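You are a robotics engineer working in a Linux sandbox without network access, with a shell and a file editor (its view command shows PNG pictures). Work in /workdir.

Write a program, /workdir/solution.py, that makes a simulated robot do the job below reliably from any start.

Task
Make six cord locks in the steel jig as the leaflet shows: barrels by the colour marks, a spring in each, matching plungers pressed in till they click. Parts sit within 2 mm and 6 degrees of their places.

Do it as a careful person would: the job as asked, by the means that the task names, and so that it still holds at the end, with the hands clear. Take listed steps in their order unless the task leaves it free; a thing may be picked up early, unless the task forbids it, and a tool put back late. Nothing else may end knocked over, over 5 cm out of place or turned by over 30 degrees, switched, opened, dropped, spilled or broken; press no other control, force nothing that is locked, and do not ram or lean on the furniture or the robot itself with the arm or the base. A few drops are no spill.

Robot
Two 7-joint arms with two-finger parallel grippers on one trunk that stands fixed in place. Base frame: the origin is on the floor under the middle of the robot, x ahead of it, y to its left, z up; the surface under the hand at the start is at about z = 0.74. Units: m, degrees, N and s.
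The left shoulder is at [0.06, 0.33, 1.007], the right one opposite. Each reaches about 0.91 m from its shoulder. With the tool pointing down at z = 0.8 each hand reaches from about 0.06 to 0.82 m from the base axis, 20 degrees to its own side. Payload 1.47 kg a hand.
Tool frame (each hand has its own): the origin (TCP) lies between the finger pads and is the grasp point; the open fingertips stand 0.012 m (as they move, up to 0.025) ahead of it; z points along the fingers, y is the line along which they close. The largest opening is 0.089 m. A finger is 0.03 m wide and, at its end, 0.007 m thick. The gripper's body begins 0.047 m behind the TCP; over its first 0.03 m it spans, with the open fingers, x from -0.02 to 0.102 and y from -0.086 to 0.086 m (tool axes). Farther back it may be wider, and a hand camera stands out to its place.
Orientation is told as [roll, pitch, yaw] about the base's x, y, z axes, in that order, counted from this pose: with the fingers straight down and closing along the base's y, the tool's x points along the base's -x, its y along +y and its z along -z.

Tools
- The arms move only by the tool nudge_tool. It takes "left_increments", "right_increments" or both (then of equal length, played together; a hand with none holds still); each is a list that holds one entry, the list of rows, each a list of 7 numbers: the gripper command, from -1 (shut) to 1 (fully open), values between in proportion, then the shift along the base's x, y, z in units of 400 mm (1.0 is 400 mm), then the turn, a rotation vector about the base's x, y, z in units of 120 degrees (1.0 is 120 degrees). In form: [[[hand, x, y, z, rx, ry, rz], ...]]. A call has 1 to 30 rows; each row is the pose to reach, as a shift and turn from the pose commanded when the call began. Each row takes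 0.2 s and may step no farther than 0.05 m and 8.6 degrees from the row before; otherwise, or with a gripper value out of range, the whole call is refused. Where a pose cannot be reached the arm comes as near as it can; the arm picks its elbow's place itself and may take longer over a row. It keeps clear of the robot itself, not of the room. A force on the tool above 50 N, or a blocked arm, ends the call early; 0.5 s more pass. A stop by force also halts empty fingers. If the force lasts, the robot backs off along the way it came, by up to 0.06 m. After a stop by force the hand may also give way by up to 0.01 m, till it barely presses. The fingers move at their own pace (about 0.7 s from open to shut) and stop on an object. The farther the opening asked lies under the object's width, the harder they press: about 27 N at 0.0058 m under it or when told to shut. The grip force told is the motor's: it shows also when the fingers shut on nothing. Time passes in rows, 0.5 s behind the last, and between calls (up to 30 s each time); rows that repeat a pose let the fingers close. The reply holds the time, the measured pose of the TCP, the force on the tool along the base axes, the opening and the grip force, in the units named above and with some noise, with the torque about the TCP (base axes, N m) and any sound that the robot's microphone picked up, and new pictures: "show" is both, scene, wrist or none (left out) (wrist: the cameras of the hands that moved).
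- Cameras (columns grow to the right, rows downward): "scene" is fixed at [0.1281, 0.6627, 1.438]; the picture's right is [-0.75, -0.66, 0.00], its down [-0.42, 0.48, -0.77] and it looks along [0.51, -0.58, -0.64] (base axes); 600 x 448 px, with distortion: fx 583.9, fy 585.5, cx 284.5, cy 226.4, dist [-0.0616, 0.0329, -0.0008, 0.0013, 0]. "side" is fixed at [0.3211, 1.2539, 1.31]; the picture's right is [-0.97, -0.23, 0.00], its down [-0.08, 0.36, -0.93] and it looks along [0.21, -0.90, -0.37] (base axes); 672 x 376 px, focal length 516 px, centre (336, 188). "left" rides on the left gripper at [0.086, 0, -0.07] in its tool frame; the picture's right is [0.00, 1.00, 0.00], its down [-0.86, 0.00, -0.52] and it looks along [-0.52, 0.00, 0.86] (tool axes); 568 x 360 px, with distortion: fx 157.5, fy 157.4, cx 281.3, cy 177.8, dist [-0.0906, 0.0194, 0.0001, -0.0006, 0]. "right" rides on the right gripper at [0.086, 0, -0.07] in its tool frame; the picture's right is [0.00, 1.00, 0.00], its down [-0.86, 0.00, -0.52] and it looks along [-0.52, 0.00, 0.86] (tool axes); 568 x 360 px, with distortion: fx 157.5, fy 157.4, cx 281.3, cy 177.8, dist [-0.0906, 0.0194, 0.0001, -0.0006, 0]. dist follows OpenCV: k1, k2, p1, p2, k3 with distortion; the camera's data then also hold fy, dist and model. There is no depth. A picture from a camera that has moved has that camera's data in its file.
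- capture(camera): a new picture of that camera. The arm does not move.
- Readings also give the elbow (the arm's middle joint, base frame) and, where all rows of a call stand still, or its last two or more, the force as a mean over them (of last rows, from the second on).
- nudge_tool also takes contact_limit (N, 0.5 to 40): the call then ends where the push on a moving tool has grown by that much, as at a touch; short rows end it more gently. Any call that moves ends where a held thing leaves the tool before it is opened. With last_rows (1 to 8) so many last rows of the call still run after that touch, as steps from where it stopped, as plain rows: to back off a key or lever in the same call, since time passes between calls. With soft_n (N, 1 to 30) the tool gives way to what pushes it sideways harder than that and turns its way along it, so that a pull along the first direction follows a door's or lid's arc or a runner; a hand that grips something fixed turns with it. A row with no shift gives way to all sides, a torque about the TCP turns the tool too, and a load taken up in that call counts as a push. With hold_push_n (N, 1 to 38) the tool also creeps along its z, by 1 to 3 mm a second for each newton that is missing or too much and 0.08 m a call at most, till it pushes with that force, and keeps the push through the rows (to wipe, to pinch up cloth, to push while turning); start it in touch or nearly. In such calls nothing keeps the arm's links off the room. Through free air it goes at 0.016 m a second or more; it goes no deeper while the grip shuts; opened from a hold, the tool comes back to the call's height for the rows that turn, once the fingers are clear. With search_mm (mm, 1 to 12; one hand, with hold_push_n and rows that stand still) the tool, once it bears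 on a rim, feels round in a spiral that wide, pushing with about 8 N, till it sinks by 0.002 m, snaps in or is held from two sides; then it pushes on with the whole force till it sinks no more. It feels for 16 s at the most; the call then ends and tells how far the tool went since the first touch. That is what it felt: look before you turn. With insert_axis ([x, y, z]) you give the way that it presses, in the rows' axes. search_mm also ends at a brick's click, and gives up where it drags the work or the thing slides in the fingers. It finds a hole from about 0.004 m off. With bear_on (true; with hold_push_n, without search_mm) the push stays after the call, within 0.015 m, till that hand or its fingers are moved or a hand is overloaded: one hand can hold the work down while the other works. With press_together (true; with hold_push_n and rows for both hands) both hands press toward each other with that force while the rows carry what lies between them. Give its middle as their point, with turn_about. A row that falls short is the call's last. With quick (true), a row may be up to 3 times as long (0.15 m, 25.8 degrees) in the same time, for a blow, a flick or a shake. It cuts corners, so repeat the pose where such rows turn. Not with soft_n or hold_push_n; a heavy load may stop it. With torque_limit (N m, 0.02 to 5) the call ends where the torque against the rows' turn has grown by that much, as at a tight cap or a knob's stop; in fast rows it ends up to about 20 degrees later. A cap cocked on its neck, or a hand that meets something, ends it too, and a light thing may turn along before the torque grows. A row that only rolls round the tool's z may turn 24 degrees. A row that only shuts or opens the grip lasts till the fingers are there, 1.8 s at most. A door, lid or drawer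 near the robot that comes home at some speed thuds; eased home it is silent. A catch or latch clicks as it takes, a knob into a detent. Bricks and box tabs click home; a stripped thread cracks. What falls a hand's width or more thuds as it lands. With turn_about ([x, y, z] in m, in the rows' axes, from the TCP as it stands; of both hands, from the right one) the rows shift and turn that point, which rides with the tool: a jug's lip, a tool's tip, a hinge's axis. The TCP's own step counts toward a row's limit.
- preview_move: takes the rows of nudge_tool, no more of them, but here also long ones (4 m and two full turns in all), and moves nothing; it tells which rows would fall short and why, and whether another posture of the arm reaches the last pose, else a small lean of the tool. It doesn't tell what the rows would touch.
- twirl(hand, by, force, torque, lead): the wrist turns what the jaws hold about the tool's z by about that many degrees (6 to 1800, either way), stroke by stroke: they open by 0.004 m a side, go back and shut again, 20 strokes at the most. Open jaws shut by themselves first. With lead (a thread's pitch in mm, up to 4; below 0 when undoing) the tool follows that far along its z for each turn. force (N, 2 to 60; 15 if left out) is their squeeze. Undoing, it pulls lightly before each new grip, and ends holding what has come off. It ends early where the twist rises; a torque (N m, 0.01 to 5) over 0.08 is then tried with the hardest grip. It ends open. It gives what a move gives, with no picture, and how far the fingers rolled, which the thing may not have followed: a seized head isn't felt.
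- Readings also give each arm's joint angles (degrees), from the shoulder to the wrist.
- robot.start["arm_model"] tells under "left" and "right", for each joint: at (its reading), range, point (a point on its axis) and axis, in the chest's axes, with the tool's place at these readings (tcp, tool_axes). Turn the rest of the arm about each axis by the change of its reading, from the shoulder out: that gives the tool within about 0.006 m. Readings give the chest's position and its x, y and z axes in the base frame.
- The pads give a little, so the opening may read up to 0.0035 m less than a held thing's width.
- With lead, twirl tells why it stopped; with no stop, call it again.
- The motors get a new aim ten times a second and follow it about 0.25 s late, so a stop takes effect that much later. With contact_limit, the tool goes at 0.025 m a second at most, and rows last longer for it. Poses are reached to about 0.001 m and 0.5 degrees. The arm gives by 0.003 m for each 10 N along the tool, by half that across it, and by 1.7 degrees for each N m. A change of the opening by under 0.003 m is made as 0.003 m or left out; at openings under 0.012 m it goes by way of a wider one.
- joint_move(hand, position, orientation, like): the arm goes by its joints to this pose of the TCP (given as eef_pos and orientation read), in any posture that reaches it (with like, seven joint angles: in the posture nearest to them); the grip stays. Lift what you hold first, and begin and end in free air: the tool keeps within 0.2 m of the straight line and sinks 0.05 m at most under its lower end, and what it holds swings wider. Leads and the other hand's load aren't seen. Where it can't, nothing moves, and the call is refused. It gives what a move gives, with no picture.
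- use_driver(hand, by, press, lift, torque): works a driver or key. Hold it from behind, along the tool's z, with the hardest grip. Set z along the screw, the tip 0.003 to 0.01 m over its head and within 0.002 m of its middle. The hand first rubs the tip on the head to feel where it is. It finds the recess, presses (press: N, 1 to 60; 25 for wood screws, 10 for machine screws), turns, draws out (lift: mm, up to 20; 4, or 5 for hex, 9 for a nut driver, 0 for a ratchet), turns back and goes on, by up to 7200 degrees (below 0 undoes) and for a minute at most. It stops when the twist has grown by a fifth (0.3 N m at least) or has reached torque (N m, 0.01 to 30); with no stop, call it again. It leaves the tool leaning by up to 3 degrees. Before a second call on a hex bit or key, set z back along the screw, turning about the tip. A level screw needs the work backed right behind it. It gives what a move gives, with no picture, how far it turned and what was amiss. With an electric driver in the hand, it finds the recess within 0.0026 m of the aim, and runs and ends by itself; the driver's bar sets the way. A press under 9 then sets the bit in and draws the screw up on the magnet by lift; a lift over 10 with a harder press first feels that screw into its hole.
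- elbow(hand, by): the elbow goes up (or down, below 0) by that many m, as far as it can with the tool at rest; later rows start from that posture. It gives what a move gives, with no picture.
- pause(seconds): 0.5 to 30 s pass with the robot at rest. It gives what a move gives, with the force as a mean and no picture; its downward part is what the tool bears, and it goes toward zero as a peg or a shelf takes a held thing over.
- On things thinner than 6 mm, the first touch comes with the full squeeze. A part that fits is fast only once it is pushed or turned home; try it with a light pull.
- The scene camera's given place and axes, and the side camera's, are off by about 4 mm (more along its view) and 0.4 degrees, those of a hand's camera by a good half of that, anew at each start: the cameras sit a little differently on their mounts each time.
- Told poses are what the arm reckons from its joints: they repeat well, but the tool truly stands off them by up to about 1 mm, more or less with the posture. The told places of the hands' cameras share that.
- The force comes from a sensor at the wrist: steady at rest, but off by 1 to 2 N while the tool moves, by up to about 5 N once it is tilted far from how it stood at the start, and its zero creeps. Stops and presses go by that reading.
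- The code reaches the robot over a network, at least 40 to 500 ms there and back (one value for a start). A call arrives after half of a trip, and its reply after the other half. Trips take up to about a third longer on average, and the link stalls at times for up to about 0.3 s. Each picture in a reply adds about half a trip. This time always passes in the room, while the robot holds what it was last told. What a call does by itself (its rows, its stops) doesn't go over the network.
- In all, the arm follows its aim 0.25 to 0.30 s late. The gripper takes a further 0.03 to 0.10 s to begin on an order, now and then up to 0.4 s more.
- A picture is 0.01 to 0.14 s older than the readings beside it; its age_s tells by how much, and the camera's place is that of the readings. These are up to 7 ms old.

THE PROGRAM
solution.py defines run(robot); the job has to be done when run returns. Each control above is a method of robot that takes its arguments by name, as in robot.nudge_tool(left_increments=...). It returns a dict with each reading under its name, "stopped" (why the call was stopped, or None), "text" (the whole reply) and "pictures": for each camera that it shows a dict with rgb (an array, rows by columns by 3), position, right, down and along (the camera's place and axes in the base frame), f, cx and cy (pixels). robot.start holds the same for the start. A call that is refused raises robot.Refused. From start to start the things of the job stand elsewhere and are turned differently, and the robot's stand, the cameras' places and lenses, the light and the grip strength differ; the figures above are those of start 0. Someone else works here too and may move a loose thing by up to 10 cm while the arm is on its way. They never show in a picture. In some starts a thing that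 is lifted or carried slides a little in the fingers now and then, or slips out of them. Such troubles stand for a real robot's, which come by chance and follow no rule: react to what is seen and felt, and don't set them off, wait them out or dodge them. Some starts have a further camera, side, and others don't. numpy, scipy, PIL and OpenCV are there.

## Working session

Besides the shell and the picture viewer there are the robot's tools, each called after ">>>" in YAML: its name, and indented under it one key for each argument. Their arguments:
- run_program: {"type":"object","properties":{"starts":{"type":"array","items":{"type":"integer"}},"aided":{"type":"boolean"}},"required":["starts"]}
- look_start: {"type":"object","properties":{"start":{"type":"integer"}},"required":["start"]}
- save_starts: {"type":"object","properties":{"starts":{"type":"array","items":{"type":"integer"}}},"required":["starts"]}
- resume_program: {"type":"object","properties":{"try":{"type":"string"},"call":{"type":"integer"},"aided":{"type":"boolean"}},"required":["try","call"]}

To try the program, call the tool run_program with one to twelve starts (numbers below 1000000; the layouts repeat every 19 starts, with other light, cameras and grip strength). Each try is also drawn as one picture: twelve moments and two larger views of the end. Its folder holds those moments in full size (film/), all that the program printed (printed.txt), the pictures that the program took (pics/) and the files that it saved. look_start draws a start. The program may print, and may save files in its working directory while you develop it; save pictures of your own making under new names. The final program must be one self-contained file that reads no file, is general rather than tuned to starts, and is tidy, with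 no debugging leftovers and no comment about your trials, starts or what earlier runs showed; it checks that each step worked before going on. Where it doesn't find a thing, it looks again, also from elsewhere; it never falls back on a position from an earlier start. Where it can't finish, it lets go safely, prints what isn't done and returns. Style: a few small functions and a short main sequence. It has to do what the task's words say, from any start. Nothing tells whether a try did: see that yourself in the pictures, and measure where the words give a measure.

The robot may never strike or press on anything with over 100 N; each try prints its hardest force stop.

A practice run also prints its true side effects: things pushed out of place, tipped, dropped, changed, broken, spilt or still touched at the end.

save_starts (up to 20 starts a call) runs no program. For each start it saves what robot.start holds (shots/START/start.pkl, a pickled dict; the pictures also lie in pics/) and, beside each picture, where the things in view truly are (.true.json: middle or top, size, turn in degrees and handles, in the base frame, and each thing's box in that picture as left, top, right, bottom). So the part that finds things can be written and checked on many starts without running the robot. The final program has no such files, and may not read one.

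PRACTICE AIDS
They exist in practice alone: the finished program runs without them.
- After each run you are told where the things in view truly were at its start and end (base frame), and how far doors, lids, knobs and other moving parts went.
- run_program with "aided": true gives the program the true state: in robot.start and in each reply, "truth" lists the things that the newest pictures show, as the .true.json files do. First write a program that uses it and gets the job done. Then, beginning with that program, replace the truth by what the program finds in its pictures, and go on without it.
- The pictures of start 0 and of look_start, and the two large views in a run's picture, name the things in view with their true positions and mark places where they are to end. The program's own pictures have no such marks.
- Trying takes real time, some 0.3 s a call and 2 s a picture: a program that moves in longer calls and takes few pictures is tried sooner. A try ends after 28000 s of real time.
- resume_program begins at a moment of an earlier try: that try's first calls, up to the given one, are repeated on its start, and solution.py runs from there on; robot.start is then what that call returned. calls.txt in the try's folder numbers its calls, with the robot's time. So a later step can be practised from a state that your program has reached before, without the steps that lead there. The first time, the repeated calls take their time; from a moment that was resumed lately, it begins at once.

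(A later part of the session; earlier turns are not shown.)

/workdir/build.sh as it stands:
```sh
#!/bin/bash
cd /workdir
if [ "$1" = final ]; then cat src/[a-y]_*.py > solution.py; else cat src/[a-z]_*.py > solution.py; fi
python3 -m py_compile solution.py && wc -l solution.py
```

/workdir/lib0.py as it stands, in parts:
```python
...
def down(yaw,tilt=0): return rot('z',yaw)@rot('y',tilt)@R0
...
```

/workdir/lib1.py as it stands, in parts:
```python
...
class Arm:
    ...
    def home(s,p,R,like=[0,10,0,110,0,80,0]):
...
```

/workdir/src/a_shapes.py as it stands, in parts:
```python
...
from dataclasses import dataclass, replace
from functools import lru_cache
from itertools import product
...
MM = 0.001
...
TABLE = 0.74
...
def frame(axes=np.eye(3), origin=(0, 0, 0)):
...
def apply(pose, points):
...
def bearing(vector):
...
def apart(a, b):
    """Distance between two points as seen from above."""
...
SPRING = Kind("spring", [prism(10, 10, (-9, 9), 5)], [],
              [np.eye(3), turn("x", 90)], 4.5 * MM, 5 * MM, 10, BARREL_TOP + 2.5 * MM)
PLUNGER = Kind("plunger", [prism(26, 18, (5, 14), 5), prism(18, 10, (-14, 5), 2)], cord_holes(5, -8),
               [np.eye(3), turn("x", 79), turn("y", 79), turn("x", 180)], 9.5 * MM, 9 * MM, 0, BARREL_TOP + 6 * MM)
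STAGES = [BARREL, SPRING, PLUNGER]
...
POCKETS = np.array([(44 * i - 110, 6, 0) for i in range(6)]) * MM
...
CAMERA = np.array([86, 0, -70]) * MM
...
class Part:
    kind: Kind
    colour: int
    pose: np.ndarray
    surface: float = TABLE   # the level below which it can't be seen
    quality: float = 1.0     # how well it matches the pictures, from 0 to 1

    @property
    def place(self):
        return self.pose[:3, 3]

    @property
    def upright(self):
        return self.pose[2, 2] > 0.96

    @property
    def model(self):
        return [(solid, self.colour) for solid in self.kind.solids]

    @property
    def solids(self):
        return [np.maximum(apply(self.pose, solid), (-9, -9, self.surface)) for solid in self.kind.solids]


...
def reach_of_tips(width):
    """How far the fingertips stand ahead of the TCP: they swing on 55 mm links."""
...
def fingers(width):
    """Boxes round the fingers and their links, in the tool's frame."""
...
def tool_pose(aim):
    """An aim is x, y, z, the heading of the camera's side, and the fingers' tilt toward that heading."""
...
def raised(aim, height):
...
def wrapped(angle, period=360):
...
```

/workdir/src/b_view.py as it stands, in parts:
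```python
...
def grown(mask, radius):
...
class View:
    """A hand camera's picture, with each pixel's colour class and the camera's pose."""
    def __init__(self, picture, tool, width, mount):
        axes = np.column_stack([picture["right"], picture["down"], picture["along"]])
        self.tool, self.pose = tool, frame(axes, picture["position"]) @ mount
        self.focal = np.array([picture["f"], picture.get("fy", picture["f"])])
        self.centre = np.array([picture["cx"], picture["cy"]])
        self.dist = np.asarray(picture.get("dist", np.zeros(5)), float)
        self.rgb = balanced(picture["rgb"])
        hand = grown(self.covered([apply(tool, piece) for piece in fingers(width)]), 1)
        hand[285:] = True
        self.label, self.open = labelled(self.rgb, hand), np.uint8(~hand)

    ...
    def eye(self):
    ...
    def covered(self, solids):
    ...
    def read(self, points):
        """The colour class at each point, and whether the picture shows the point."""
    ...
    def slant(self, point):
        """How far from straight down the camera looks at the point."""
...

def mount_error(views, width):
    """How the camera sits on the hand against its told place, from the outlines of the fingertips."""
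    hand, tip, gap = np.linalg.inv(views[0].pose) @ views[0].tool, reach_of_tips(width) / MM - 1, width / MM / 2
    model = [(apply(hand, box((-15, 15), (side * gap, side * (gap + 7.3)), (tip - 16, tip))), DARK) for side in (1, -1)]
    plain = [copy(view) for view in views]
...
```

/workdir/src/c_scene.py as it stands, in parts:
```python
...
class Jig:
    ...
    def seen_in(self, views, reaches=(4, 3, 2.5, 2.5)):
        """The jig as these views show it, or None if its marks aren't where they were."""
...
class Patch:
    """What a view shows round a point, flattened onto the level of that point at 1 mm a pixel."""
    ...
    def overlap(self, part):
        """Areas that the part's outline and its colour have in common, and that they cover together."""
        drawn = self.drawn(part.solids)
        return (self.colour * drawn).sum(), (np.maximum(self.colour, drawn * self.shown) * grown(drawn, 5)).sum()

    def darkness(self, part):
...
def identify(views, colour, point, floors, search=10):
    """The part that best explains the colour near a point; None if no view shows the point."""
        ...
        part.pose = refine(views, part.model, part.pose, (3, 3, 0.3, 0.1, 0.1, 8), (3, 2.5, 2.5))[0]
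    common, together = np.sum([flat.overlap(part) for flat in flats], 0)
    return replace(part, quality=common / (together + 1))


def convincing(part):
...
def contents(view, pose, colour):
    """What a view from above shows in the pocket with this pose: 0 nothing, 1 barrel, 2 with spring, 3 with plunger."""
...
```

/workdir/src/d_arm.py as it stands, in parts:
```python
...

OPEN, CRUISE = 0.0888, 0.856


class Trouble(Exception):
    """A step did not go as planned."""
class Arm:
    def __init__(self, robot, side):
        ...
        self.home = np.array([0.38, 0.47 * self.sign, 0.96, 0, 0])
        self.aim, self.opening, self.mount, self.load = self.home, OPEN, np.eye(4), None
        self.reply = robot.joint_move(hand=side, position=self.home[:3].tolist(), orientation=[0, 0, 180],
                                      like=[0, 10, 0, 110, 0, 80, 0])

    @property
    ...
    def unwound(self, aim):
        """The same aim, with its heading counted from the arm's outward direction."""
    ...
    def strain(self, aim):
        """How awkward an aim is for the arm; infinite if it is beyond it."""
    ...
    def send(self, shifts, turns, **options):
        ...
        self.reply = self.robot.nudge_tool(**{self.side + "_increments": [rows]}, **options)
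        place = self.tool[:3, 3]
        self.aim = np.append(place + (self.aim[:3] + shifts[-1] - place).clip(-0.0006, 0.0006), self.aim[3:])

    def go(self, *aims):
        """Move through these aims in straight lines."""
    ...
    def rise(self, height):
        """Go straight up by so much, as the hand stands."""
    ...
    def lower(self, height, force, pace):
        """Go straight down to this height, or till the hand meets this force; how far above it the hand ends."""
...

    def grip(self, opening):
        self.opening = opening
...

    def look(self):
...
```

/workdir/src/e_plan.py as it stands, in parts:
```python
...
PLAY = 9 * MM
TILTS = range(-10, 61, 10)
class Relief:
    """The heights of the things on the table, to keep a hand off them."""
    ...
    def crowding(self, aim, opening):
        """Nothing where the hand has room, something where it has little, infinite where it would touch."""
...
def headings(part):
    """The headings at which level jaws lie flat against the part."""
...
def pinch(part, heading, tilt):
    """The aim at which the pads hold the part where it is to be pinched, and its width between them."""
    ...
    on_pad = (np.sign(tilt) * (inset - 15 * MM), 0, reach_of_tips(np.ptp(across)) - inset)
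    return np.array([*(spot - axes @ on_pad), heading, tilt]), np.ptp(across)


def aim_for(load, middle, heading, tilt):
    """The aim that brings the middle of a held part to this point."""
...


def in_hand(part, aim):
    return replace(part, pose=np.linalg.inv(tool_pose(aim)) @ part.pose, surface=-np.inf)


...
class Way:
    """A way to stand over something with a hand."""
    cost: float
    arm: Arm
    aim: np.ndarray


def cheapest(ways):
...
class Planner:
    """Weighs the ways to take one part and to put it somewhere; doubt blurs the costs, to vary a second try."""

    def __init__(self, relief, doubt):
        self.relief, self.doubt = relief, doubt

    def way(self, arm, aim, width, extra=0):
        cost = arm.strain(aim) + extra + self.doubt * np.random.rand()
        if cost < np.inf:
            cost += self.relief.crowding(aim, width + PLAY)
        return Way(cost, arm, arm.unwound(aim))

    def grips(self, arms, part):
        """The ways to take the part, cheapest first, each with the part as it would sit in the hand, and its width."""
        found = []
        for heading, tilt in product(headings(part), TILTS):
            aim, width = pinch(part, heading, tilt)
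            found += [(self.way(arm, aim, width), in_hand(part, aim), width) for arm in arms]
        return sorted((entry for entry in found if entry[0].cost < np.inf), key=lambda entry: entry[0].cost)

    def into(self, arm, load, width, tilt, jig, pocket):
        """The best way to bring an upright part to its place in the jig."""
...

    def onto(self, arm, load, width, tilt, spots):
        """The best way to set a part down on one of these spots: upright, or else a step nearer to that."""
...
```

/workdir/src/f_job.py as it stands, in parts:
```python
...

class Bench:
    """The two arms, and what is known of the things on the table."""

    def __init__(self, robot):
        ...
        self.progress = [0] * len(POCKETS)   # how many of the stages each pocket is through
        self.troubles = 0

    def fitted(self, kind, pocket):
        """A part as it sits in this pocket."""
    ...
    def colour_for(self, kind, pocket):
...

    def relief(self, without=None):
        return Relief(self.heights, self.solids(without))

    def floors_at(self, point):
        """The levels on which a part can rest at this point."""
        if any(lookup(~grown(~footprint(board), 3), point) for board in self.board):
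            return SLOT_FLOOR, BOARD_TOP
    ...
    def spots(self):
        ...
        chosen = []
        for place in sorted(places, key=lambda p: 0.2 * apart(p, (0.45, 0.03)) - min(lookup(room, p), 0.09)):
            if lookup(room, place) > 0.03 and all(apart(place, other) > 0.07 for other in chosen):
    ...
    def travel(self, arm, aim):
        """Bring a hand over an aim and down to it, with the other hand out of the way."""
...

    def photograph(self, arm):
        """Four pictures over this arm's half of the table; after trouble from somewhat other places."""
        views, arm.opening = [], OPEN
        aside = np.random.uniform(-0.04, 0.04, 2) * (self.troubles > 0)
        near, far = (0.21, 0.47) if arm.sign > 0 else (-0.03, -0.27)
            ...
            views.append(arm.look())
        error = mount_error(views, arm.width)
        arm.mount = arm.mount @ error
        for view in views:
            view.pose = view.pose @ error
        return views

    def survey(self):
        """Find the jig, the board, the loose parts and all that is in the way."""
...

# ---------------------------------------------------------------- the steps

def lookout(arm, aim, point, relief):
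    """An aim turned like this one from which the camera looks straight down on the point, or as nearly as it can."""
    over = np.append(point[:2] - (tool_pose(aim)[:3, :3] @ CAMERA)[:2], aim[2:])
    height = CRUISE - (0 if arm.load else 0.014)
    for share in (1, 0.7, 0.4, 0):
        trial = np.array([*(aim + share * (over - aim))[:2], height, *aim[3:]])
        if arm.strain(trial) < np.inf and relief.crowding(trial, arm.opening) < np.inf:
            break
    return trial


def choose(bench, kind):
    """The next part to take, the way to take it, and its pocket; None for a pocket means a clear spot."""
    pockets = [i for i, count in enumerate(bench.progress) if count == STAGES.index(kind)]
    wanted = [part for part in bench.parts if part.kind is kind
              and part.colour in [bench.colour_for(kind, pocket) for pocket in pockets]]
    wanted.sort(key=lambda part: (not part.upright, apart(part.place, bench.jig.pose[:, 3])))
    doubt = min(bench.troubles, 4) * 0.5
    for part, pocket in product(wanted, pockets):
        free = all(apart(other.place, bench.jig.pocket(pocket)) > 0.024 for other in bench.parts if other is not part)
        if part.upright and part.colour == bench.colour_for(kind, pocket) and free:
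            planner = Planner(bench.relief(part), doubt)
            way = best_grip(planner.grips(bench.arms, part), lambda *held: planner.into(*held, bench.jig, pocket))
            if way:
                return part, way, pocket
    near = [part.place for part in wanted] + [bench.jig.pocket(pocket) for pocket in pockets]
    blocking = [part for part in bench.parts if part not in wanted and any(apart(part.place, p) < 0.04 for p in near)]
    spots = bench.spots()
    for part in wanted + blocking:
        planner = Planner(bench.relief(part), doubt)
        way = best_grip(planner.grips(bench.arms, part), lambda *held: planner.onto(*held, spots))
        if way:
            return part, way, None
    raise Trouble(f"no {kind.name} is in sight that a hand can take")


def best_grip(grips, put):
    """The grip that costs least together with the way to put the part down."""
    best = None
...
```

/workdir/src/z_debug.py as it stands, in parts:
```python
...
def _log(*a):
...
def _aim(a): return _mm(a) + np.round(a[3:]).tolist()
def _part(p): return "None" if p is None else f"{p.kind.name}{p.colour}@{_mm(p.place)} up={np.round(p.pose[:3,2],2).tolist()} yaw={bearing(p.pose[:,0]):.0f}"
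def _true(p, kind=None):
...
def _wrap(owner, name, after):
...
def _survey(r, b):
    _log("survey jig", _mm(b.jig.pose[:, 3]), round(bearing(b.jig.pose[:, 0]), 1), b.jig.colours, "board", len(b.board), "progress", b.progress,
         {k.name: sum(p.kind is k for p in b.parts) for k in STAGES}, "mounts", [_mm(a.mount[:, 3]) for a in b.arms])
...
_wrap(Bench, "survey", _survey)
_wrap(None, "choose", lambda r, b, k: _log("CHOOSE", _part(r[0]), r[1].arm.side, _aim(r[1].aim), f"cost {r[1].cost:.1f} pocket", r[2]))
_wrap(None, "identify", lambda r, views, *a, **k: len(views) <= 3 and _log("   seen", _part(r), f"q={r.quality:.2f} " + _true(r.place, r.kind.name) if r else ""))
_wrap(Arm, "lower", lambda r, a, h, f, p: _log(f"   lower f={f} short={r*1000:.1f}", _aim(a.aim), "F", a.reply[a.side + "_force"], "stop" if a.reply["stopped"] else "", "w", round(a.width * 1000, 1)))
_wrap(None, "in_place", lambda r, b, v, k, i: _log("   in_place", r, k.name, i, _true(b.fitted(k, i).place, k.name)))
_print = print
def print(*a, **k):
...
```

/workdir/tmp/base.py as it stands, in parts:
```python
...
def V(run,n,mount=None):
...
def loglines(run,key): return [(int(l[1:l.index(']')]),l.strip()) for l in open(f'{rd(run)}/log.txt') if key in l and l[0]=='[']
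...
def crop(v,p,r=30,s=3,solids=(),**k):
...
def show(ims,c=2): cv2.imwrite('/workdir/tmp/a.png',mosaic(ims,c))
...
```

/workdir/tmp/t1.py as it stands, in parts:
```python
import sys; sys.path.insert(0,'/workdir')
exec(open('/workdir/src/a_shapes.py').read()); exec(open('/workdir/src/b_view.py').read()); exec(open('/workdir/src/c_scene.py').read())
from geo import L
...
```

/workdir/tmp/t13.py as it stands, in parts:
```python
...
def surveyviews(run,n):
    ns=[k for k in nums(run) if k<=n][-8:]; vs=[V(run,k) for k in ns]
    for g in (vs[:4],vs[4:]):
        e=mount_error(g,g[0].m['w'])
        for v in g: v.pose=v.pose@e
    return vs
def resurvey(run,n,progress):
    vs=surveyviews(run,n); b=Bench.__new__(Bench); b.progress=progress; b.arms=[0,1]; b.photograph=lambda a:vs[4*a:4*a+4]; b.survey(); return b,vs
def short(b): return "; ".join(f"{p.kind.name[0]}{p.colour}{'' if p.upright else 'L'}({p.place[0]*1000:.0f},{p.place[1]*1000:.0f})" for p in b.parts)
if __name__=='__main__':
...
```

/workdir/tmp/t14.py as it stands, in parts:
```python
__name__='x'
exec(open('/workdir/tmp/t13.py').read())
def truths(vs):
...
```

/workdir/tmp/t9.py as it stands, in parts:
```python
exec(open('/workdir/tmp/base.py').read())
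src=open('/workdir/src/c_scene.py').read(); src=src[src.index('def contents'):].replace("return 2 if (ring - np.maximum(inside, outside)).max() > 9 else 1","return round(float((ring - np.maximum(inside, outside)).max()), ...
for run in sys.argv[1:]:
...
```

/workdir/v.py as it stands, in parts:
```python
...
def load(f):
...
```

>>> resume_program:
  try: "008_start12"
  call: 64
  aided: true

```text
start 12: the program ran to its end; ended at 218 s after 32 calls; force stops 0; side effects: flat barrel is still touched; picture: runs/009_start12/film.png
truly, at the start (base frame, m): steel lock jig middle [0.568, 0.248, 0.75], turned 67.0 degrees; red flat barrel middle [0.465, 0.433, 0.755], turned 174.0 degrees; large lock spring middle [0.407, 0.096, 0.749], turned -143.0 degrees; blue flat barrel middle [0.656, 0.419, 0.755], turned 84.0 degrees; large lock spring middle [0.461, 0.075, 0.749], turned -90.0 degrees; yellow flat barrel middle [0.397, 0.455, 0.755], turned 16.0 degrees; large lock spring middle [0.518, -0.039, 0.756], turned 10.0 degrees; blue flat barrel middle [0.713, 0.371, 0.755], turned 170.0 degrees; large lock spring middle [0.518, -0.07, 0.756], turned 60.0 degrees; yellow flat barrel middle [0.699, 0.537, 0.755], turned 153.0 degrees; large lock spring middle [0.518, -0.101, 0.756], turned 110.0 degrees; red flat barrel middle [0.712, 0.441, 0.755], turned -11.0 degrees; large lock spring middle [0.474, -0.102, 0.745], turned 105.0 degrees; red flat plunger middle [0.757, -0.067, 0.748], turned 13.0 degrees; blue flat plunger middle [0.572, 0.003, 0.761], turned -90.0 degrees; yellow flat plunger middle [0.715, -0.045, 0.748], turned -83.0 degrees
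truly, at the end (base frame, m): steel lock jig middle [0.568, 0.248, 0.75], turned 67.0 degrees; red flat barrel middle [0.522, 0.147, 0.792], turned -113.0 degrees; large lock spring middle [0.407, 0.096, 0.749], turned -143.0 degrees; blue flat barrel middle [0.571, 0.271, 0.765], turned 67.0 degrees; large lock spring middle [0.461, 0.075, 0.749], turned -90.0 degrees; yellow flat barrel middle [0.397, 0.455, 0.755], turned 16.0 degrees; large lock spring middle [0.518, -0.039, 0.756], turned 10.0 degrees; blue flat barrel middle [0.537, 0.19, 0.765], turned 67.0 degrees; large lock spring middle [0.518, -0.07, 0.756], turned 60.0 degrees; yellow flat barrel middle [0.699, 0.537, 0.755], turned 153.0 degrees; large lock spring middle [0.518, -0.101, 0.756], turned 110.0 degrees; red flat barrel middle [0.712, 0.441, 0.755], turned -11.0 degrees; large lock spring middle [0.474, -0.102, 0.745], turned 105.0 degrees; red flat plunger middle [0.757, -0.067, 0.748], turned 13.0 degrees; blue flat plunger middle [0.572, 0.003, 0.761], turned -90.0 degrees; yellow flat plunger middle [0.715, -0.045, 0.748], turned -83.0 degrees
[0.5203 0.149  0.8079]
touch [0, 0] 2.3s [0.3, -0.4, -12.9] [-0.2, 0.2, 0.1] 
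Search 3.3s [-0.6, 0.3, -20.2] [0.7, 0.7, 0.7] ['the left tool went since the first touch: [-0.001, 0.0006, -0.0074]', 'stopped in row 3 (left hand): it sank and bears again, or is held from two sides; the commanded pose is now the measured one']
touch [0, 0] 3.0s [0.2, 0.0, -20.3] [-0.2, 0.3, 0.2] 
soft 2.6s [0.0, 0.2, -20.4] [0.3, -0.4, 2.2] 
touch [2, 0] 2.0s [1.6, -0.4, -11.5] [0.1, 0.1, -0.1] 
Search 3.4s [0.4, 0.9, -20.4] [-0.5, 0.1, 1.1] ['the left tool went since the first touch: [-0.0015, 0.0013, -0.0086]', 'stopped in row 3 (left hand): it sank and bears again, or is held from two sides; the commanded pose is now the measured one']
touch [2, 0] 2.0s [2.6, -0.4, -11.1] [-0.2, 0.3, 0.2] 
soft 2.0s [2.2, -0.2, -11.6] [-0.9, 0.3, 0.0] 
touch [-2, 1] 2.2s [-0.9, 0.3, -12.5] [0.6, -0.1, 0.1] 
Search 9.1s [0.6, 1.6, -20.2] [-0.1, -0.6, 1.9] ['the left tool went since the first touch: [0.0007, 0.0011, 0.0002]', 'stopped in row 3 (left hand): it sank and bears again, or is held from two sides; the commanded pose is now the measured one']
touch [-2, 1] 2.3s [0.1, 0.7, -13.5] [0.8, 0.5, -0.7] 
soft 2.6s [0.2, 0.4, -20.3] [-1.4, 1.7, 7.2] 
touch [0, -3] 2.1s [0.8, -3.2, -10.4] [0.0, 0.5, 0.0] 
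Search 5.6s [0.8, 0.1, -20.2] [0.0, 0.5, 0.7] ['the left tool went since the first touch: [-0.0007, 0.0034, -0.0096]', 'stopped in row 3 (left hand): it sank and bears again, or is held from two sides; the commanded pose is now the measured one']
touch [0, -3] 2.0s [1.4, -3.2, -10.3] [-0.1, 0.3, 0.2] 
soft 2.1s [1.3, -1.5, -11.8] [-0.3, 0.5, 0.3]
```

```bash
cd /workdir && python3 - <<'E'
import glob,json
zs=set()
for f in glob.glob('shots/*/pics/*scene.true.json')+glob.glob('shots/*/*scene.true.json'):
    d=json.load(open(f)); d=d if isinstance(d,list) else d.get('things',d)
    for t in d:
        if 'lock jig' in t['name']: zs.add(tuple(t.get('foot_top_z')))
print(zs, len(glob.glob('shots/*')))
E
cat > tmp/t21.py <<'E'
__name__='x'
exec(open('/workdir/tmp/t13.py').read())
def truths(vs):
    T={}
    for v in vs:
        for t in v.m['truth'] or []: T[(t['name'],tuple(t['centre']))]=t
    return list(T.values())
out=[]
for arg in sys.argv[1:]:
    run,ks=arg.split(':'); S=loglines(run,'survey jig')
    for k in map(int,ks.split(',')):
        n,l=S[k]; prog=eval(l[l.index('progress')+9:l.index('{')])
        b,vs=resurvey(run,n,prog); T=truths(vs)
        sp=[t for t in T if 'spring' in t['name'] and t['centre'][2]<0.76]
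        for p in b.parts:
            if p.kind is SPRING:
                ok=any(apart(p.place,t['centre'])<0.008 for t in sp)
                vv=sorted((v for v in vs if v.slant(p.place)<58 and v.read(p.place[None])[1]),key=lambda v:v.slant(p.place))[:3]
                qs=[]
                for v in vv:
                    c,t=Patch(v,np.append(p.place[:2],TABLE+0.015),WIRE).overlap(p); qs.append(round(float(c/(t+1)),2))
                print(run[4:],n,'T' if ok else 'F',f"({p.place[0]*1000:.0f},{p.place[1]*1000:.0f}) {'U' if p.upright else 'L'} q={p.quality:.2f}",qs,[int(v.slant(p.place)) for v in vv])
                if not ok: out+=[crop(vv[0],p.place,20,3,txt=f"{p.place[0]*1000:.0f},{p.place[1]*1000:.0f}"),crop(vv[0],p.place,20,3,p.solids,lab=True,txt=' ')]
show(out[:60],12)
E
python3 tmp/t21.py 008_start12:0 008_start0:0 008_start4:0 008_start17:0
```

```text
{(0.74, 0.76)} 19
start12 21 T (473,-102) L q=0.78 [0.8, 0.73, 0.81] [19, 39, 56]
start12 21 T (460,76) U q=0.76 [0.75, 0.76] [27, 33]
start12 21 T (407,96) U q=0.73 [0.75, 0.7] [32, 35]
start12 21 T (517,-70) U q=0.72 [0.73, 0.7, 0.72] [17, 46, 55]
start12 21 T (517,-40) U q=0.72 [0.62, 0.7, 0.78] [14, 50, 52]
start12 21 T (516,-102) U q=0.71 [0.64, 0.75] [24, 42]
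start12 21 F (331,92) L q=0.63 [] []Traceback (most recent call last):
  File "/workdir/tmp/t21.py", line 23, in <module>
    if not ok: out+=[crop(vv[0],p.place,20,3,txt=f"{p.place[0]*1000:.0f},{p.place[1]*1000:.0f}"),crop(vv[0],p.place,20,3,p.solids,lab=True,txt=' ')]
                          ~~^^^
IndexError: list index out of range
```

```bash
cd /workdir && sed -i 's/vv=sorted((v for v in vs if v.slant(p.place)<58 and v.read(p.place\[None\])\[1\]),key=lambda v:v.slant(p.place))\[:3\]/vv=sorted((v for v in vs if v.slant(p.place)<58 and v.read(p.place[None])[1]),key=lambda v:v.slant(p.place))[:3] or sorted(vs,key=lambda v:v.slant(p.place))[:1]/' tmp/t21.py && python3 tmp/t21.py 008_start12:0 008_start0:0 008_start4:0 008_start17:0 | grep -v " T " 
```

```text
start12 21 F (331,92) L q=0.63 [0.0] [41]
start12 21 F (769,-414) L q=0.60 [0.6] [37]
start12 21 F (623,84) L q=0.58 [0.0] [31]
start12 21 F (333,-152) L q=0.55 [0.55] [41]
start0 21 F (309,74) L q=0.67 [0.0] [43]
start0 21 F (334,91) L q=0.63 [0.63] [41]
start0 21 F (598,-145) L q=0.55 [0.46, 0.63] [38, 40]
start0 21 F (623,93) L q=0.54 [0.0] [30]
start4 21 F (612,-147) L q=0.64 [0.64] [33]
start4 21 F (598,110) L q=0.62 [0.0] [30]
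start4 21 F (332,-151) L q=0.57 [0.57] [41]
start4 21 F (871,-556) L q=0.55 [0.55] [56]
start4 21 F (335,86) L q=0.51 [0.51] [40]
start4 21 F (594,-148) L q=0.50 [0.0] [32]
start17 21 F (327,-395) L q=0.77 [0.77] [43]
start17 21 F (278,308) L q=0.72 [0.72] [46]
start17 21 F (620,-387) L q=0.72 [0.72, 0.0] [30, 57]
start17 21 F (276,-436) L q=0.66 [0.66] [51]
start17 21 F (267,-445) L q=0.65 [0.65] [52]
start17 21 F (330,-146) L q=0.61 [0.61] [41]
start17 21 F (284,-162) L q=0.60 [0.6] [46]
start17 21 F (317,-160) L q=0.59 [0.0] [42]
start17 21 F (819,-529) L q=0.57 [0.57] [52]
start17 21 F (230,-474) L q=0.55 [0.55] [56]
start17 21 F (258,90) L q=0.55 [0.55] [49]
start17 21 F (590,-417) L q=0.54 [0.54, 0.22] [37, 42]
start17 21 F (846,646) L q=0.54 [0.54] [46]
```

View /workdir/tmp/a.png

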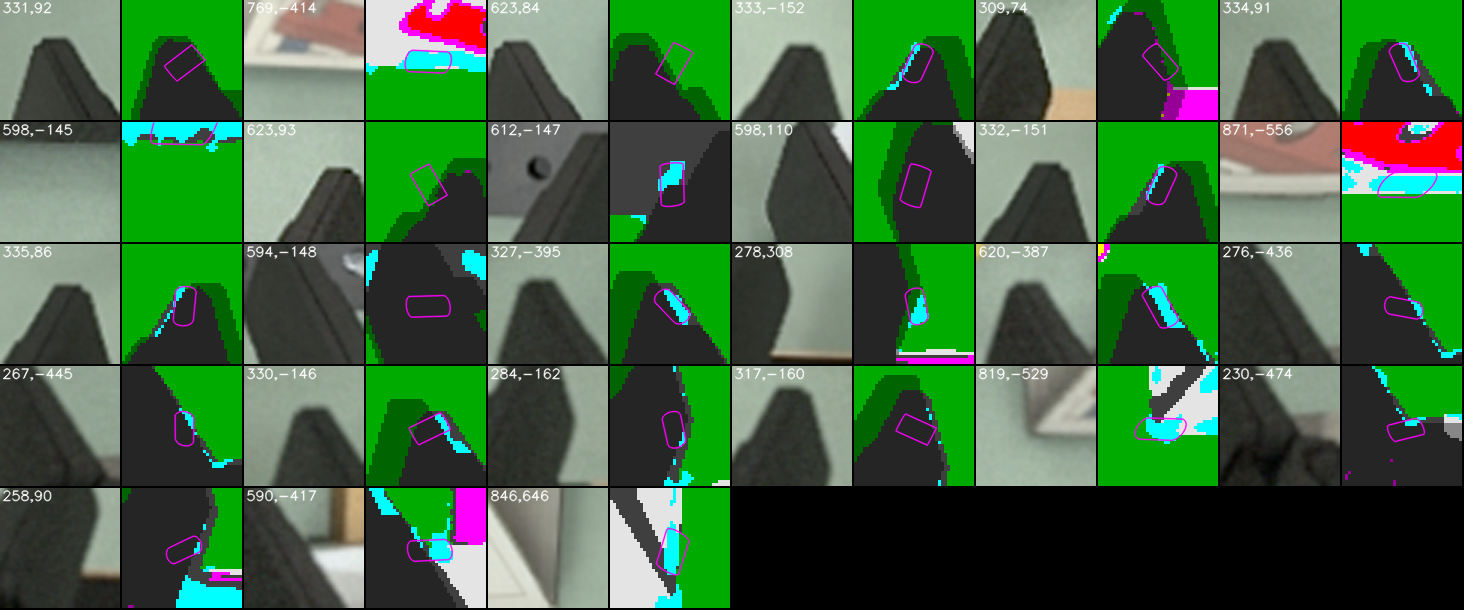

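```bash
cd /workdir && python3 - <<'E'
import re
def sub(f,a,b,n=1):
    s=open(f).read(); assert s.count(a)>=1,(f,a); open(f,'w').write(s.replace(a,b) if n==0 else s.replace(a,b,n))
sub('src/a_shapes.py','''    quality: float = 1.0     # how well it matches the pictures, from 0 to 1
''','''    quality: float = 1.0     # how well it matches the pictures, from 0 to 1
    examined: bool = False   # whether it was seen from close by
''')
sub('src/b_view.py','''        self.tool, self.pose = tool, frame(axes, picture["position"]) @ mount
''','''        self.shot, self.pose = (picture, tool, width), frame(axes, picture["position"]) @ mount
''')
sub('src/b_view.py','''        hand = grown(self.covered([apply(tool, piece) for piece in fingers(width)]), 1)''','''        hand = grown(self.covered([apply(tool, piece) for piece in fingers(width)]), 1.6)''')
sub('src/b_view.py','''def mount_error(views, width):
    """How the camera sits on the hand against its told place, from the outlines of the fingertips."""
    hand, tip, gap = np.linalg.inv(views[0].pose) @ views[0].tool, reach_of_tips(width) / MM - 1, width / MM / 2
''','''def mount_error(views):
    """How the camera sits on the hand against its supposed place, from the outlines of the fingertips."""
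    _, tool, width = views[0].shot
    hand, tip, gap = np.linalg.inv(views[0].pose) @ tool, reach_of_tips(width) / MM - 1, width / MM / 2
''')
sub('src/c_scene.py','''        """Areas that the part's outline and its colour have in common, and that they cover together."""
        drawn = self.drawn(part.solids)
        return (self.colour * drawn).sum(), (np.maximum(self.colour, drawn * self.shown) * grown(drawn, 5)).sum()
''','''        """Areas that the part's outline and its colour have in common and cover together; the share that is shown."""
        drawn = self.drawn(part.solids)
        together = np.maximum(self.colour, drawn * self.shown) * grown(drawn, 5)
        return (self.colour * drawn).sum(), together.sum(), (self.shown * drawn).sum() / (drawn.sum() + 1)
''')
sub('src/c_scene.py','''    common, together = np.sum([flat.overlap(part) for flat in flats], 0)
    return replace(part, quality=common / (together + 1))
''','''    common, together, shown = np.transpose([flat.overlap(part) for flat in flats])
    return replace(part, quality=common.sum() / (together.sum() + 1) * min(shown.max() + 0.1, 1))
''')
sub('src/d_arm.py','''        self.aim, self.opening, self.mount, self.load = self.home, OPEN, np.eye(4), None
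        self.reply = robot.joint_move(hand=side, position=self.home[:3].tolist(), orientation=[0, 0, 180],
                                      like=[0, 10, 0, 110, 0, 80, 0])
''','''        self.opening, self.mount, self.load, self.clicked = OPEN, np.eye(4), None, False
        self.straighten()

    def straighten(self):
        """Go home by the joints, into the posture that leaves them the most room."""
        self.reply = self.robot.joint_move(hand=self.side, position=self.home[:3].tolist(), orientation=[0, 0, 180],
                                           like=POSTURE)
        self.aim = self.home.copy()

    @property
    def contorted(self):
        return abs(np.array(self.reply[self.side + "_joint angles"])[[0, 2, 4]]).max() > 115
''')
sub('src/d_arm.py','''OPEN, CRUISE = 0.0888, 0.856
''','''OPEN, CRUISE = 0.0888, 0.856
POSTURE = [0, 10, 0, 110, 0, 80, 0]
''')
sub('src/d_arm.py','''        place = self.tool[:3, 3]
''','''        place, self.clicked = self.tool[:3, 3], self.clicked or "snap" in self.reply["text"]
''')
sub('src/d_arm.py','''    def grip(self, opening):''','''    def feel(self, height):
        """Feel round for the hole under the held part and push it in; how far above this height the hand ends."""
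        self.send(np.zeros((3, 3)), np.zeros((3, 3)), hold_push_n=9, search_mm=5, insert_axis=[0, 0, -1])
        return self.aim[2] - height

    def grip(self, opening):''')
sub('src/e_plan.py','''    """A way to stand over something with a hand."""
    cost: float
    arm: Arm
    aim: np.ndarray
''','''    """A way to stand over something of this width with a hand."""
    cost: float
    arm: Arm
    aim: np.ndarray
    width: float

    def resembles(self, arm, aim):
        return (arm is self.arm and apart(aim, self.aim) < 0.03
                and abs(wrapped(aim[3] - self.aim[3])) < 40 and abs(aim[4] - self.aim[4]) < 15)
''')
sub('src/e_plan.py','''    """Weighs the ways to take one part and to put it somewhere; doubt blurs the costs, to vary a second try."""

    def __init__(self, relief, doubt):
        self.relief, self.doubt = relief, doubt

    def way(self, arm, aim, width, extra=0):
        cost = arm.strain(aim) + extra + self.doubt * np.random.rand()
        if cost < np.inf:
            cost += self.relief.crowding(aim, width + PLAY)
        return Way(cost, arm, arm.unwound(aim))

    def grips(self, arms, part):
        """The ways to take the part, cheapest first, each with the part as it would sit in the hand, and its width."""
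        found = []
        for heading, tilt in product(headings(part), TILTS):
            aim, width = pinch(part, heading, tilt)
            found += [(self.way(arm, aim, width), in_hand(part, aim), width) for arm in arms]
        return sorted((entry for entry in found if entry[0].cost < np.inf), key=lambda entry: entry[0].cost)
''','''    """Weighs the ways to take one part and to put it somewhere; a way like one that has failed costs more."""

    def __init__(self, relief, failures):
        self.relief, self.failures = relief, failures

    def way(self, arm, aim, width, extra=0):
        cost = arm.strain(aim) + extra + 3 * sum(way.resembles(arm, aim) for way in self.failures)
        if cost < np.inf:
            cost += self.relief.crowding(aim, width + PLAY)
        return Way(cost, arm, arm.unwound(aim), width)

    def grip(self, arms, part, put):
        """The way to take the part that costs least, together with the way that put finds to put it down."""
        pinches = [pinch(part, heading, tilt) for heading, tilt in product(headings(part), TILTS)]
        best = None
        for way in sorted((self.way(arm, *each) for arm in arms for each in pinches), key=lambda way: way.cost):
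            if way.cost >= (best.cost if best else np.inf):
                break
            then = put(way.arm, in_hand(part, way.aim), way.width, way.aim[4])
            best = cheapest([best, then and replace(way, cost=way.cost + then.cost)])
        return best
''')
s=open('src/f_job.py').read()
head=s[:s.index('# ---------------------------------------------------------------- the steps')]
head=head.replace('''        self.troubles = 0
''','''        self.attempt, self.failures, self.troubles = None, [], 0
''').replace('''    def relief(self, without=None):
        return Relief(self.heights, self.solids(without))
''','''    def relief(self, without=None):
        return Relief(self.heights, self.solids(without))

    def planner(self, without=None):
        return Planner(self.relief(without), self.failures)
''').replace('''        error = mount_error(views, arm.width)
        arm.mount = arm.mount @ error
        for view in views:
            view.pose = view.pose @ error
        return views
''','''        arm.mount = arm.mount @ mount_error(views)
        return [View(*view.shot, arm.mount) for view in views]
''').replace("apart(p, (0.45, 0.03))","apart(p, MIDDLE)").replace('''class Bench:''','''MIDDLE = (0.45, 0.03)


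class Bench:''').replace('''    def photograph(self, arm):''','''    def straighten(self, arm):
        if arm.contorted:
            self.travel(arm, arm.home)
            arm.straighten()

    def photograph(self, arm):''').replace('''        views, arm.opening = [], OPEN
''','''        self.straighten(arm)
        views, arm.opening = [], OPEN
''')
steps='''# ---------------------------------------------------------------- the steps

def lookout(arm, aim, point, relief):
    """An aim turned like this one from which the camera looks straight down on the point, or as nearly as it can."""
    over = np.append(point[:2] - (tool_pose(aim)[:3, :3] @ CAMERA)[:2], aim[2:])
    height = CRUISE - (0 if arm.load else 0.014)
    for share in (1, 0.7, 0.4, 0):
        trial = np.array([*(aim + share * (over - aim))[:2], height, *aim[3:]])
        if arm.strain(trial) < np.inf and relief.crowding(trial, arm.opening) < np.inf:
            break
    return trial


def choose(bench, kind):
    """The next part to take, the way to take it, and its pocket; None for a pocket means a clear spot."""
    def rank(part):
        failures = sum(apart(way.aim, part.place) < 0.02 for way in bench.failures)
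        return failures, part.quality < 0.62, not part.upright, apart(part.place, bench.jig.pose[:, 3])

    pockets = [i for i, count in enumerate(bench.progress) if count == STAGES.index(kind)]
    colours = [bench.colour_for(kind, pocket) for pocket in pockets]
    wanted = sorted((part for part in bench.parts if part.kind is kind and part.colour in colours), key=rank)
    near = [part.place for part in wanted] + [bench.jig.pocket(pocket) for pocket in pockets]
    blocking = [part for part in bench.parts if part not in wanted and any(apart(part.place, p) < 0.04 for p in near)]
    spots = bench.spots()
    for part in wanted + blocking * bool(wanted):
        planner, handy = bench.planner(part), apart(part.place, MIDDLE) < 0.17
        for pocket, colour in zip(pockets, colours) if part in wanted and part.upright else ():
            free = all(apart(other.place, bench.jig.pocket(pocket)) > 0.024 for other in bench.parts if other is not part)
            way = free and part.colour == colour and planner.grip(bench.arms, part, partial(planner.into, bench.jig, pocket))
            if way and (way.cost < 8 or handy):
                return part, way, pocket
        way = planner.grip(bench.arms, part, partial(planner.onto, spots))
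        if way:
            return part, way, None
    return None


def examine(bench, part, way):
    """Look at a part from straight above and from over its grip; the part as it is seen from there."""
    arm, bench.attempt = way.arm, way
    bench.straighten(arm)
    arm.opening = way.width + PLAY
    bench.travel(arm, lookout(arm, way.aim, part.place, bench.relief()))
    views = [arm.look()]
    bench.travel(arm, raised(way.aim, 0.03))
    seen = identify(views + [arm.look()], part.colour, part.place, bench.floors_at(part.place))
    if not convincing(seen):
        raise Trouble(f"the {part.kind.name} isn't where it seemed to be")
    seen.examined, bench.parts[bench.parts.index(part)] = True, seen
    return seen


def reconsider(bench, kind):
    """Look closely at a part that has the colour of a missing one but was taken for another kind."""
    colours = [bench.colour_for(kind, i) for i, count in enumerate(bench.progress) if count == STAGES.index(kind)]
    for part in sorted(bench.parts, key=lambda part: part.quality):
        if part.colour in colours and not part.examined:
            planner = bench.planner(part)
            way = planner.grip(bench.arms, part, partial(planner.onto, bench.spots()))
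            if way:
                return examine(bench, part, way)
    raise Trouble(f"no {kind.name} is in sight that a hand can take")


def take(bench, part, way):
    """Lift a part; False if from close by it turns out to need another grip."""
    arm, (heading, tilt), seen = way.arm, way.aim[3:], examine(bench, part, way)
    turned = min((wrapped(other - heading) for other in headings(seen)), key=abs)
    aim, width = pinch(seen, heading + turned, tilt)
    if (seen.kind is not part.kind or seen.pose[:3, 2] @ part.pose[:3, 2] < 0.9 and not seen.kind is SPRING
            or seen.upright != part.upright or abs(turned) > 20 or abs(width - way.width) > 3 * MM):
        return False
    arm.go(np.array([*aim[:2], arm.aim[2], *aim[3:]]))
    if arm.lower(aim[2], 4, 0.005) > 3 * MM:
        raise Trouble(f"the fingers met something on the way down to the {part.kind.name}")
    arm.grip(0)
    shut = arm.width
    if not width - 4.5 * MM < shut < width + 1.5 * MM:
        arm.grip(width + PLAY)
        raise Trouble(f"the fingers shut to {shut / MM:.1f} mm on the {part.kind.name}")
    arm.load = in_hand(seen, aim)
    arm.load.pose[[0, 2], 3] = apply(np.linalg.inv(arm.tool), seen.place)[[0, 2]]
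    bench.parts.remove(seen)
    arm.rise(0.03)
    return True


def check_grip(arm):
    if arm.width < 5 * MM:
        raise Trouble(f"the {arm.load.kind.name} has slipped out of the fingers")


def let_go(arm):
    arm.grip(arm.width + PLAY)
    arm.load = None
    arm.rise(0.03)


def set_down(bench, arm):
    """Put the held part on a clear spot, upright if that can be done."""
    check_grip(arm)
    way = bench.attempt = bench.planner().onto(bench.spots(), arm, arm.load, arm.width, arm.aim[4])
    if way is None:
        raise Trouble("there is no clear spot to set the part down")
    bench.travel(arm, raised(way.aim, 0.03))
    check_grip(arm)
    arm.lower(way.aim[2] - 1 * MM, 3, 0.003)
    part = replace(arm.held, surface=TABLE, examined=False)
    let_go(arm)
    bench.parts.append(part)


def inspect(bench, arm, aim, pocket):
    """Look down on a pocket: find the jig afresh, and note how far its lock has come."""
    bench.travel(arm, lookout(arm, aim, bench.jig.pocket(pocket), bench.relief()))
    view = arm.look()
    jig = bench.jig.seen_in([view])
    if jig is None:
        raise Trouble("the jig is no longer where it was")
    bench.jig = jig
    bench.progress[pocket] = contents(view, frame(jig.pose[:3, :3], jig.pocket(pocket)), jig.colours[pocket])
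    return bench.progress[pocket]


def insert(bench, arm, pocket):
    """Bring the held part to its place in the jig and let it go there."""
    check_grip(arm)
    kind, tilt, yaw = arm.load.kind, arm.aim[4], bearing(bench.jig.pose[:, 0])
    way = bench.attempt = bench.planner().into(bench.jig, pocket, arm, arm.load, arm.width, tilt)
    if way is None:
        raise Trouble("the pocket can't be reached with this grip")
    if inspect(bench, arm, way.aim, pocket) != STAGES.index(kind):
        raise Trouble(f"pocket {pocket + 1} isn't ready for its {kind.name}")
    heading = way.aim[3] + wrapped(bearing(bench.jig.pose[:, 0]) - yaw)
    aim = aim_for(arm.load, np.append(bench.jig.pocket(pocket)[:2], kind.seat), heading, tilt)
    bench.travel(arm, raised(aim, 0.02))
    check_grip(arm)
    beyond, arm.clicked = 0 if kind is SPRING else 3 * MM, False
    short = arm.lower(aim[2] - beyond, 4, 0.002) - beyond
    for _ in range(2):
        short = arm.feel(aim[2]) if short > 2 * MM else short
    if short > 3.5 * MM:
        raise Trouble(f"the {kind.name} stops {short / MM:.1f} mm short of its seat")
    let_go(arm)
    if kind is PLUNGER:
        press(bench, arm, pocket)
    if inspect(bench, arm, aim, pocket) != STAGES.index(kind) + 1:
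        raise Trouble(f"the {kind.name} isn't to be seen in pocket {pocket + 1}")


def press(bench, arm, pocket):
    """Press the plunger in with the shut fingertips till it clicks."""
    top = np.append(bench.jig.pocket(pocket)[:2], PLUNGER.seat + 14 * MM)
    edge = np.array([-15 * MM * np.sign(round(arm.aim[4] / 10)), 0, reach_of_tips(0)])
    aim = np.append(top - tool_pose(arm.aim)[:3, :3] @ edge, arm.aim[3:])
    arm.grip(0)
    for force in (22, 30, 38):
        if not arm.clicked:
            arm.go(raised(aim, 0.006))
            arm.lower(aim[2] - force * 0.8 * MM - 0.004, force, 0.002)
            arm.rise(0.04)
    bench.locked[pocket] = arm.clicked


def advance(bench):
    """Do the next thing that the earliest unfinished stage needs."""
    kind = STAGES[min(bench.progress)]
    plan = choose(bench, kind)
    if plan is None:
        reconsider(bench, kind)
    elif take(bench, *plan[:2]):
        _, way, pocket = plan
        set_down(bench, way.arm) if pocket is None else insert(bench, way.arm, pocket)


def clear_hands(bench):
    """Raise both hands and set down what they hold."""
    for arm in bench.arms:
        arm.rise(max(CRUISE - arm.aim[2], 0))
        if arm.load and arm.width > 5 * MM:
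            set_down(bench, arm)
        arm.load = None


def run(robot):
    bench, unsure = Bench(robot), True
    for _ in range(150):
        if min(bench.progress) == len(STAGES) or bench.troubles > 15:
            break
        try:
            if unsure:
                clear_hands(bench)
                bench.survey()
            advance(bench)
            unsure = False
        except (Trouble, robot.Refused) as trouble:
            print("Trouble:", trouble)
            bench.failures += [bench.attempt] * (bench.attempt is not None)
            bench.attempt, bench.troubles, unsure = None, bench.troubles + 1, True
    print("progress", bench.progress, bench.locked)
    clear_hands(bench)
    for arm in bench.arms:
        bench.travel(arm, arm.home)
'''
head=head.replace('''        self.attempt, self.failures''','''        self.locked = [False] * len(POCKETS)
        self.attempt, self.failures''')
open('src/f_job.py','w').write(head+steps)
sub('src/e_plan.py','def into(self, arm, load, width, tilt, jig, pocket):','def into(self, jig, pocket, arm, load, width, tilt):')
sub('src/e_plan.py','def onto(self, arm, load, width, tilt, spots):','def onto(self, spots, arm, load, width, tilt):')
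sub('src/a_shapes.py','from functools import lru_cache','from functools import lru_cache, partial')
sub('src/z_debug.py','''_wrap(None, "choose", lambda r, b, k: _log("CHOOSE", _part(r[0]), r[1].arm.side, _aim(r[1].aim), f"cost {r[1].cost:.1f} pocket", r[2]))''',
'''_wrap(None, "choose", lambda r, b, k: _log("CHOOSE", *(["nothing"] if r is None else [_part(r[0]), f"q={r[0].quality:.2f}", r[1].arm.side, _aim(r[1].aim), f"cost {r[1].cost:.1f} pocket", r[2]])))
_wrap(Arm, "go", lambda r, a, *aims: _log("   go", a.side[0], _aim(a.aim), "J", np.round(a.reply[a.side + "_joint angles"]).astype(int).tolist()))
_wrap(Arm, "straighten", lambda r, a: _log("   straighten", a.side[0], "J", np.round(a.reply[a.side + "_joint angles"]).astype(int).tolist()))
_wrap(Arm, "feel", lambda r, a, h: _log(f"   feel short={r*1000:.1f}", _aim(a.aim)))''')
sub('src/z_debug.py','''_wrap(None, "in_place", lambda r, b, v, k, i: _log("   in_place", r, k.name, i, _true(b.fitted(k, i).place, k.name)))''',
'''_wrap(None, "inspect", lambda r, b, a, aim, i: _log("   inspect", i, "->", r, _true(b.fitted(STAGES[r - 1], i).place, STAGES[r - 1].name) if r and not a.load else ""))''')
sub('src/z_debug.py','''lambda r, views, *a, **k: len(views) <= 3 and''','''lambda r, views, *a, **k: len(views) <= 3 and''')
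sub('tmp/t13.py','''    for g in (vs[:4],vs[4:]):
        e=mount_error(g,g[0].m['w'])
        for v in g: v.pose=v.pose@e
    return vs''','''    out=[]
    for g in (vs[:4],vs[4:]):
        e=mount_error(g); out+=[V(run,v.n,v.m['mount']@e) for v in g]
    return out''')
E
./build.sh && python3 tmp/t14.py 008_start12:0,1 008_start0:0 008_start4:0 008_start17:0,2; grep -n "snap" runs/007*/log.txt | head -3 | cut -c1-250
```

```text
1176 solution.py
008_start12 21 29s b 6 p 6 qmin 0.85 | 0.73/1 0.76/2 0.72/1 0.72/1 0.71/2 0.78/1 | FP (769,-414)0.60
008_start12 90 20s b 6 p 6 qmin 0.84 | 0.76/0 0.78/1 0.63/2 0.64/2 0.67/1 0.79/1 | FP (936,425)0.75 (770,-412)0.63 (621,296)0.53 (191,335)0.53
008_start0 21 16s b 6 p 6 qmin 0.83 | 0.75/2 0.59/2 0.68/1 0.77!/1 0.62!/1 0.66/2 | FP
008_start4 21 20s b 6 p 6 qmin 0.83 | 0.75/2 0.76/2 0.78/0 0.80/6 0.78/1 0.79/2 | FP (871,-556)0.55 (283,-182)0.52
008_start17 21 23s b 6 p 6 qmin 0.82 | 0.79/1 0.66/1 0.68/0 0.78/1 0.69/2 0.74/1 | FP (819,-529)0.57 (846,646)0.54
008_start17 109 19s b 5 p 6 qmin 0.81 | 0.83/1 0.71/1 0.67/2 0.74/0 0.67/1 0.72/1 | FP (588,-412)0.55 (820,-560)0.52
422:[414]    reply: ["left joints allow a turn about the tool's z of: [200.0, -150.0]", 'heard: snap']
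445:[434]    reply: ["left joints allow a turn about the tool's z of: [200.0, -150.0]", 'heard: snap']
499:[481]    reply: ["left joints allow a turn about the tool's z of: [190.0, -150.0]", 'heard: snap']
```

```bash
cd /workdir && python3 - <<'E'
def sub(f,a,b,n=1):
    s=open(f).read(); assert s.count(a)>=1,(f,a); open(f,'w').write(s.replace(a,b) if n==0 else s.replace(a,b,n))
def between(f,a,b,new):
    s=open(f).read(); i=s.index(a); j=s.index(b,i); open(f,'w').write(s[:i]+new+s[j:])
between('src/e_plan.py','def aim_for(','def in_hand(','''def aim_for(riding, point, heading, tilt):
    """The aim that brings a point that rides with the tool to this point."""
    return np.array([*(point - tool_pose((0, 0, 0, heading, tilt))[:3, :3] @ riding), heading, tilt])


''')
sub('src/e_plan.py','aim_for(load, ','aim_for(load.place, ',0)
sub('src/f_job.py','aim_for(arm.load, ','aim_for(arm.load.place, ',0)
sub('src/e_plan.py','''    return np.array([*(spot - axes @ on_pad), heading, tilt]), np.ptp(across)''','''    return aim_for(on_pad, spot, heading, tilt), np.ptp(across)''')
sub('src/e_plan.py','''    def onto(self''','''    def upon(self, arms, jig, pocket):
        """The best way to stand on a plunger in the jig with the lowest edge of the shut fingertips."""
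        top, ways = np.append(jig.pocket(pocket)[:2], PLUNGER.seat + 14 * MM), []
        for arm, angle, tilt in product(arms, range(0, 360, 90), range(0, 61, 10)):
            edge = (-15 * MM * np.sign(tilt), 0, reach_of_tips(0))
            aim = aim_for(edge, top, bearing(jig.pose[:, 0]) + angle, tilt)
            ways.append(self.way(arm, aim, 0, tilt / 20 + 0.7 * (apart(aim, arm.aim) > 0.15)))
        return cheapest(ways)

    def onto(self''')
between('src/f_job.py','def lookout(','def choose(','''def lookout(arm, aim, point, relief):
    """An aim like this one from which the camera looks straight down on the point; failing that, one over it."""
    height = CRUISE - (0 if arm.load else 0.014)
    for swing in (0, 30, -30, 60, -60, 90, -90, 120, -120):
        trial = aim_for(CAMERA, point, aim[3] + swing, aim[4])
        trial = arm.unwound(raised(trial, height - trial[2]))
        if arm.strain(trial) < np.inf and relief.crowding(trial, arm.opening) < np.inf:
            return trial
    return raised(aim, height - aim[2])


''')
between('src/f_job.py','''    let_go(arm)
    if kind is PLUNGER:''','def clear_hands(','''    bench.progress[pocket], bench.locked[pocket] = STAGES.index(kind) + 1, kind is PLUNGER and arm.clicked
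    let_go(arm)
    if inspect(bench, arm, aim, pocket) != STAGES.index(kind) + 1:
        raise Trouble(f"the {kind.name} isn't to be seen in pocket {pocket + 1}")


def press(bench, pocket):
    """Press a plunger in with the shut fingertips till it clicks."""
    way = bench.attempt = bench.planner().upon(bench.arms, bench.jig, pocket)
    if way is None:
        raise Trouble(f"no hand can press the plunger in pocket {pocket + 1}")
    arm = way.arm
    arm.opening, arm.clicked = 0, False
    bench.travel(arm, raised(way.aim, 0.03))
    arm.grip(0)
    for force in (22, 30, 38):
        arm.go(raised(way.aim, 0.006))
        arm.lower(way.aim[2] - force * 0.8 * MM - 0.004, force, 0.002)
        arm.rise(0.04)
        bench.locked[pocket] = arm.clicked
        if arm.clicked:
            return
    raise Trouble(f"the plunger in pocket {pocket + 1} doesn't click")


def advance(bench):
    """Do the next thing that the earliest unfinished stage needs."""
    for pocket, count in enumerate(bench.progress):
        if count == len(STAGES) and not bench.locked[pocket]:
            return press(bench, pocket)
    kind = STAGES[min(bench.progress)]
    plan = choose(bench, kind)
    if plan is None:
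        return reconsider(bench, kind)
    part, way, pocket = plan
    if take(bench, part, way):
        return set_down(bench, way.arm) if pocket is None else insert(bench, way.arm, pocket)


''')
sub('src/f_job.py','if min(bench.progress) == len(STAGES) or bench.troubles > 15:','if all(bench.locked) or bench.troubles > 8:')
E
./build.sh
```

```text
1192 solution.py
```

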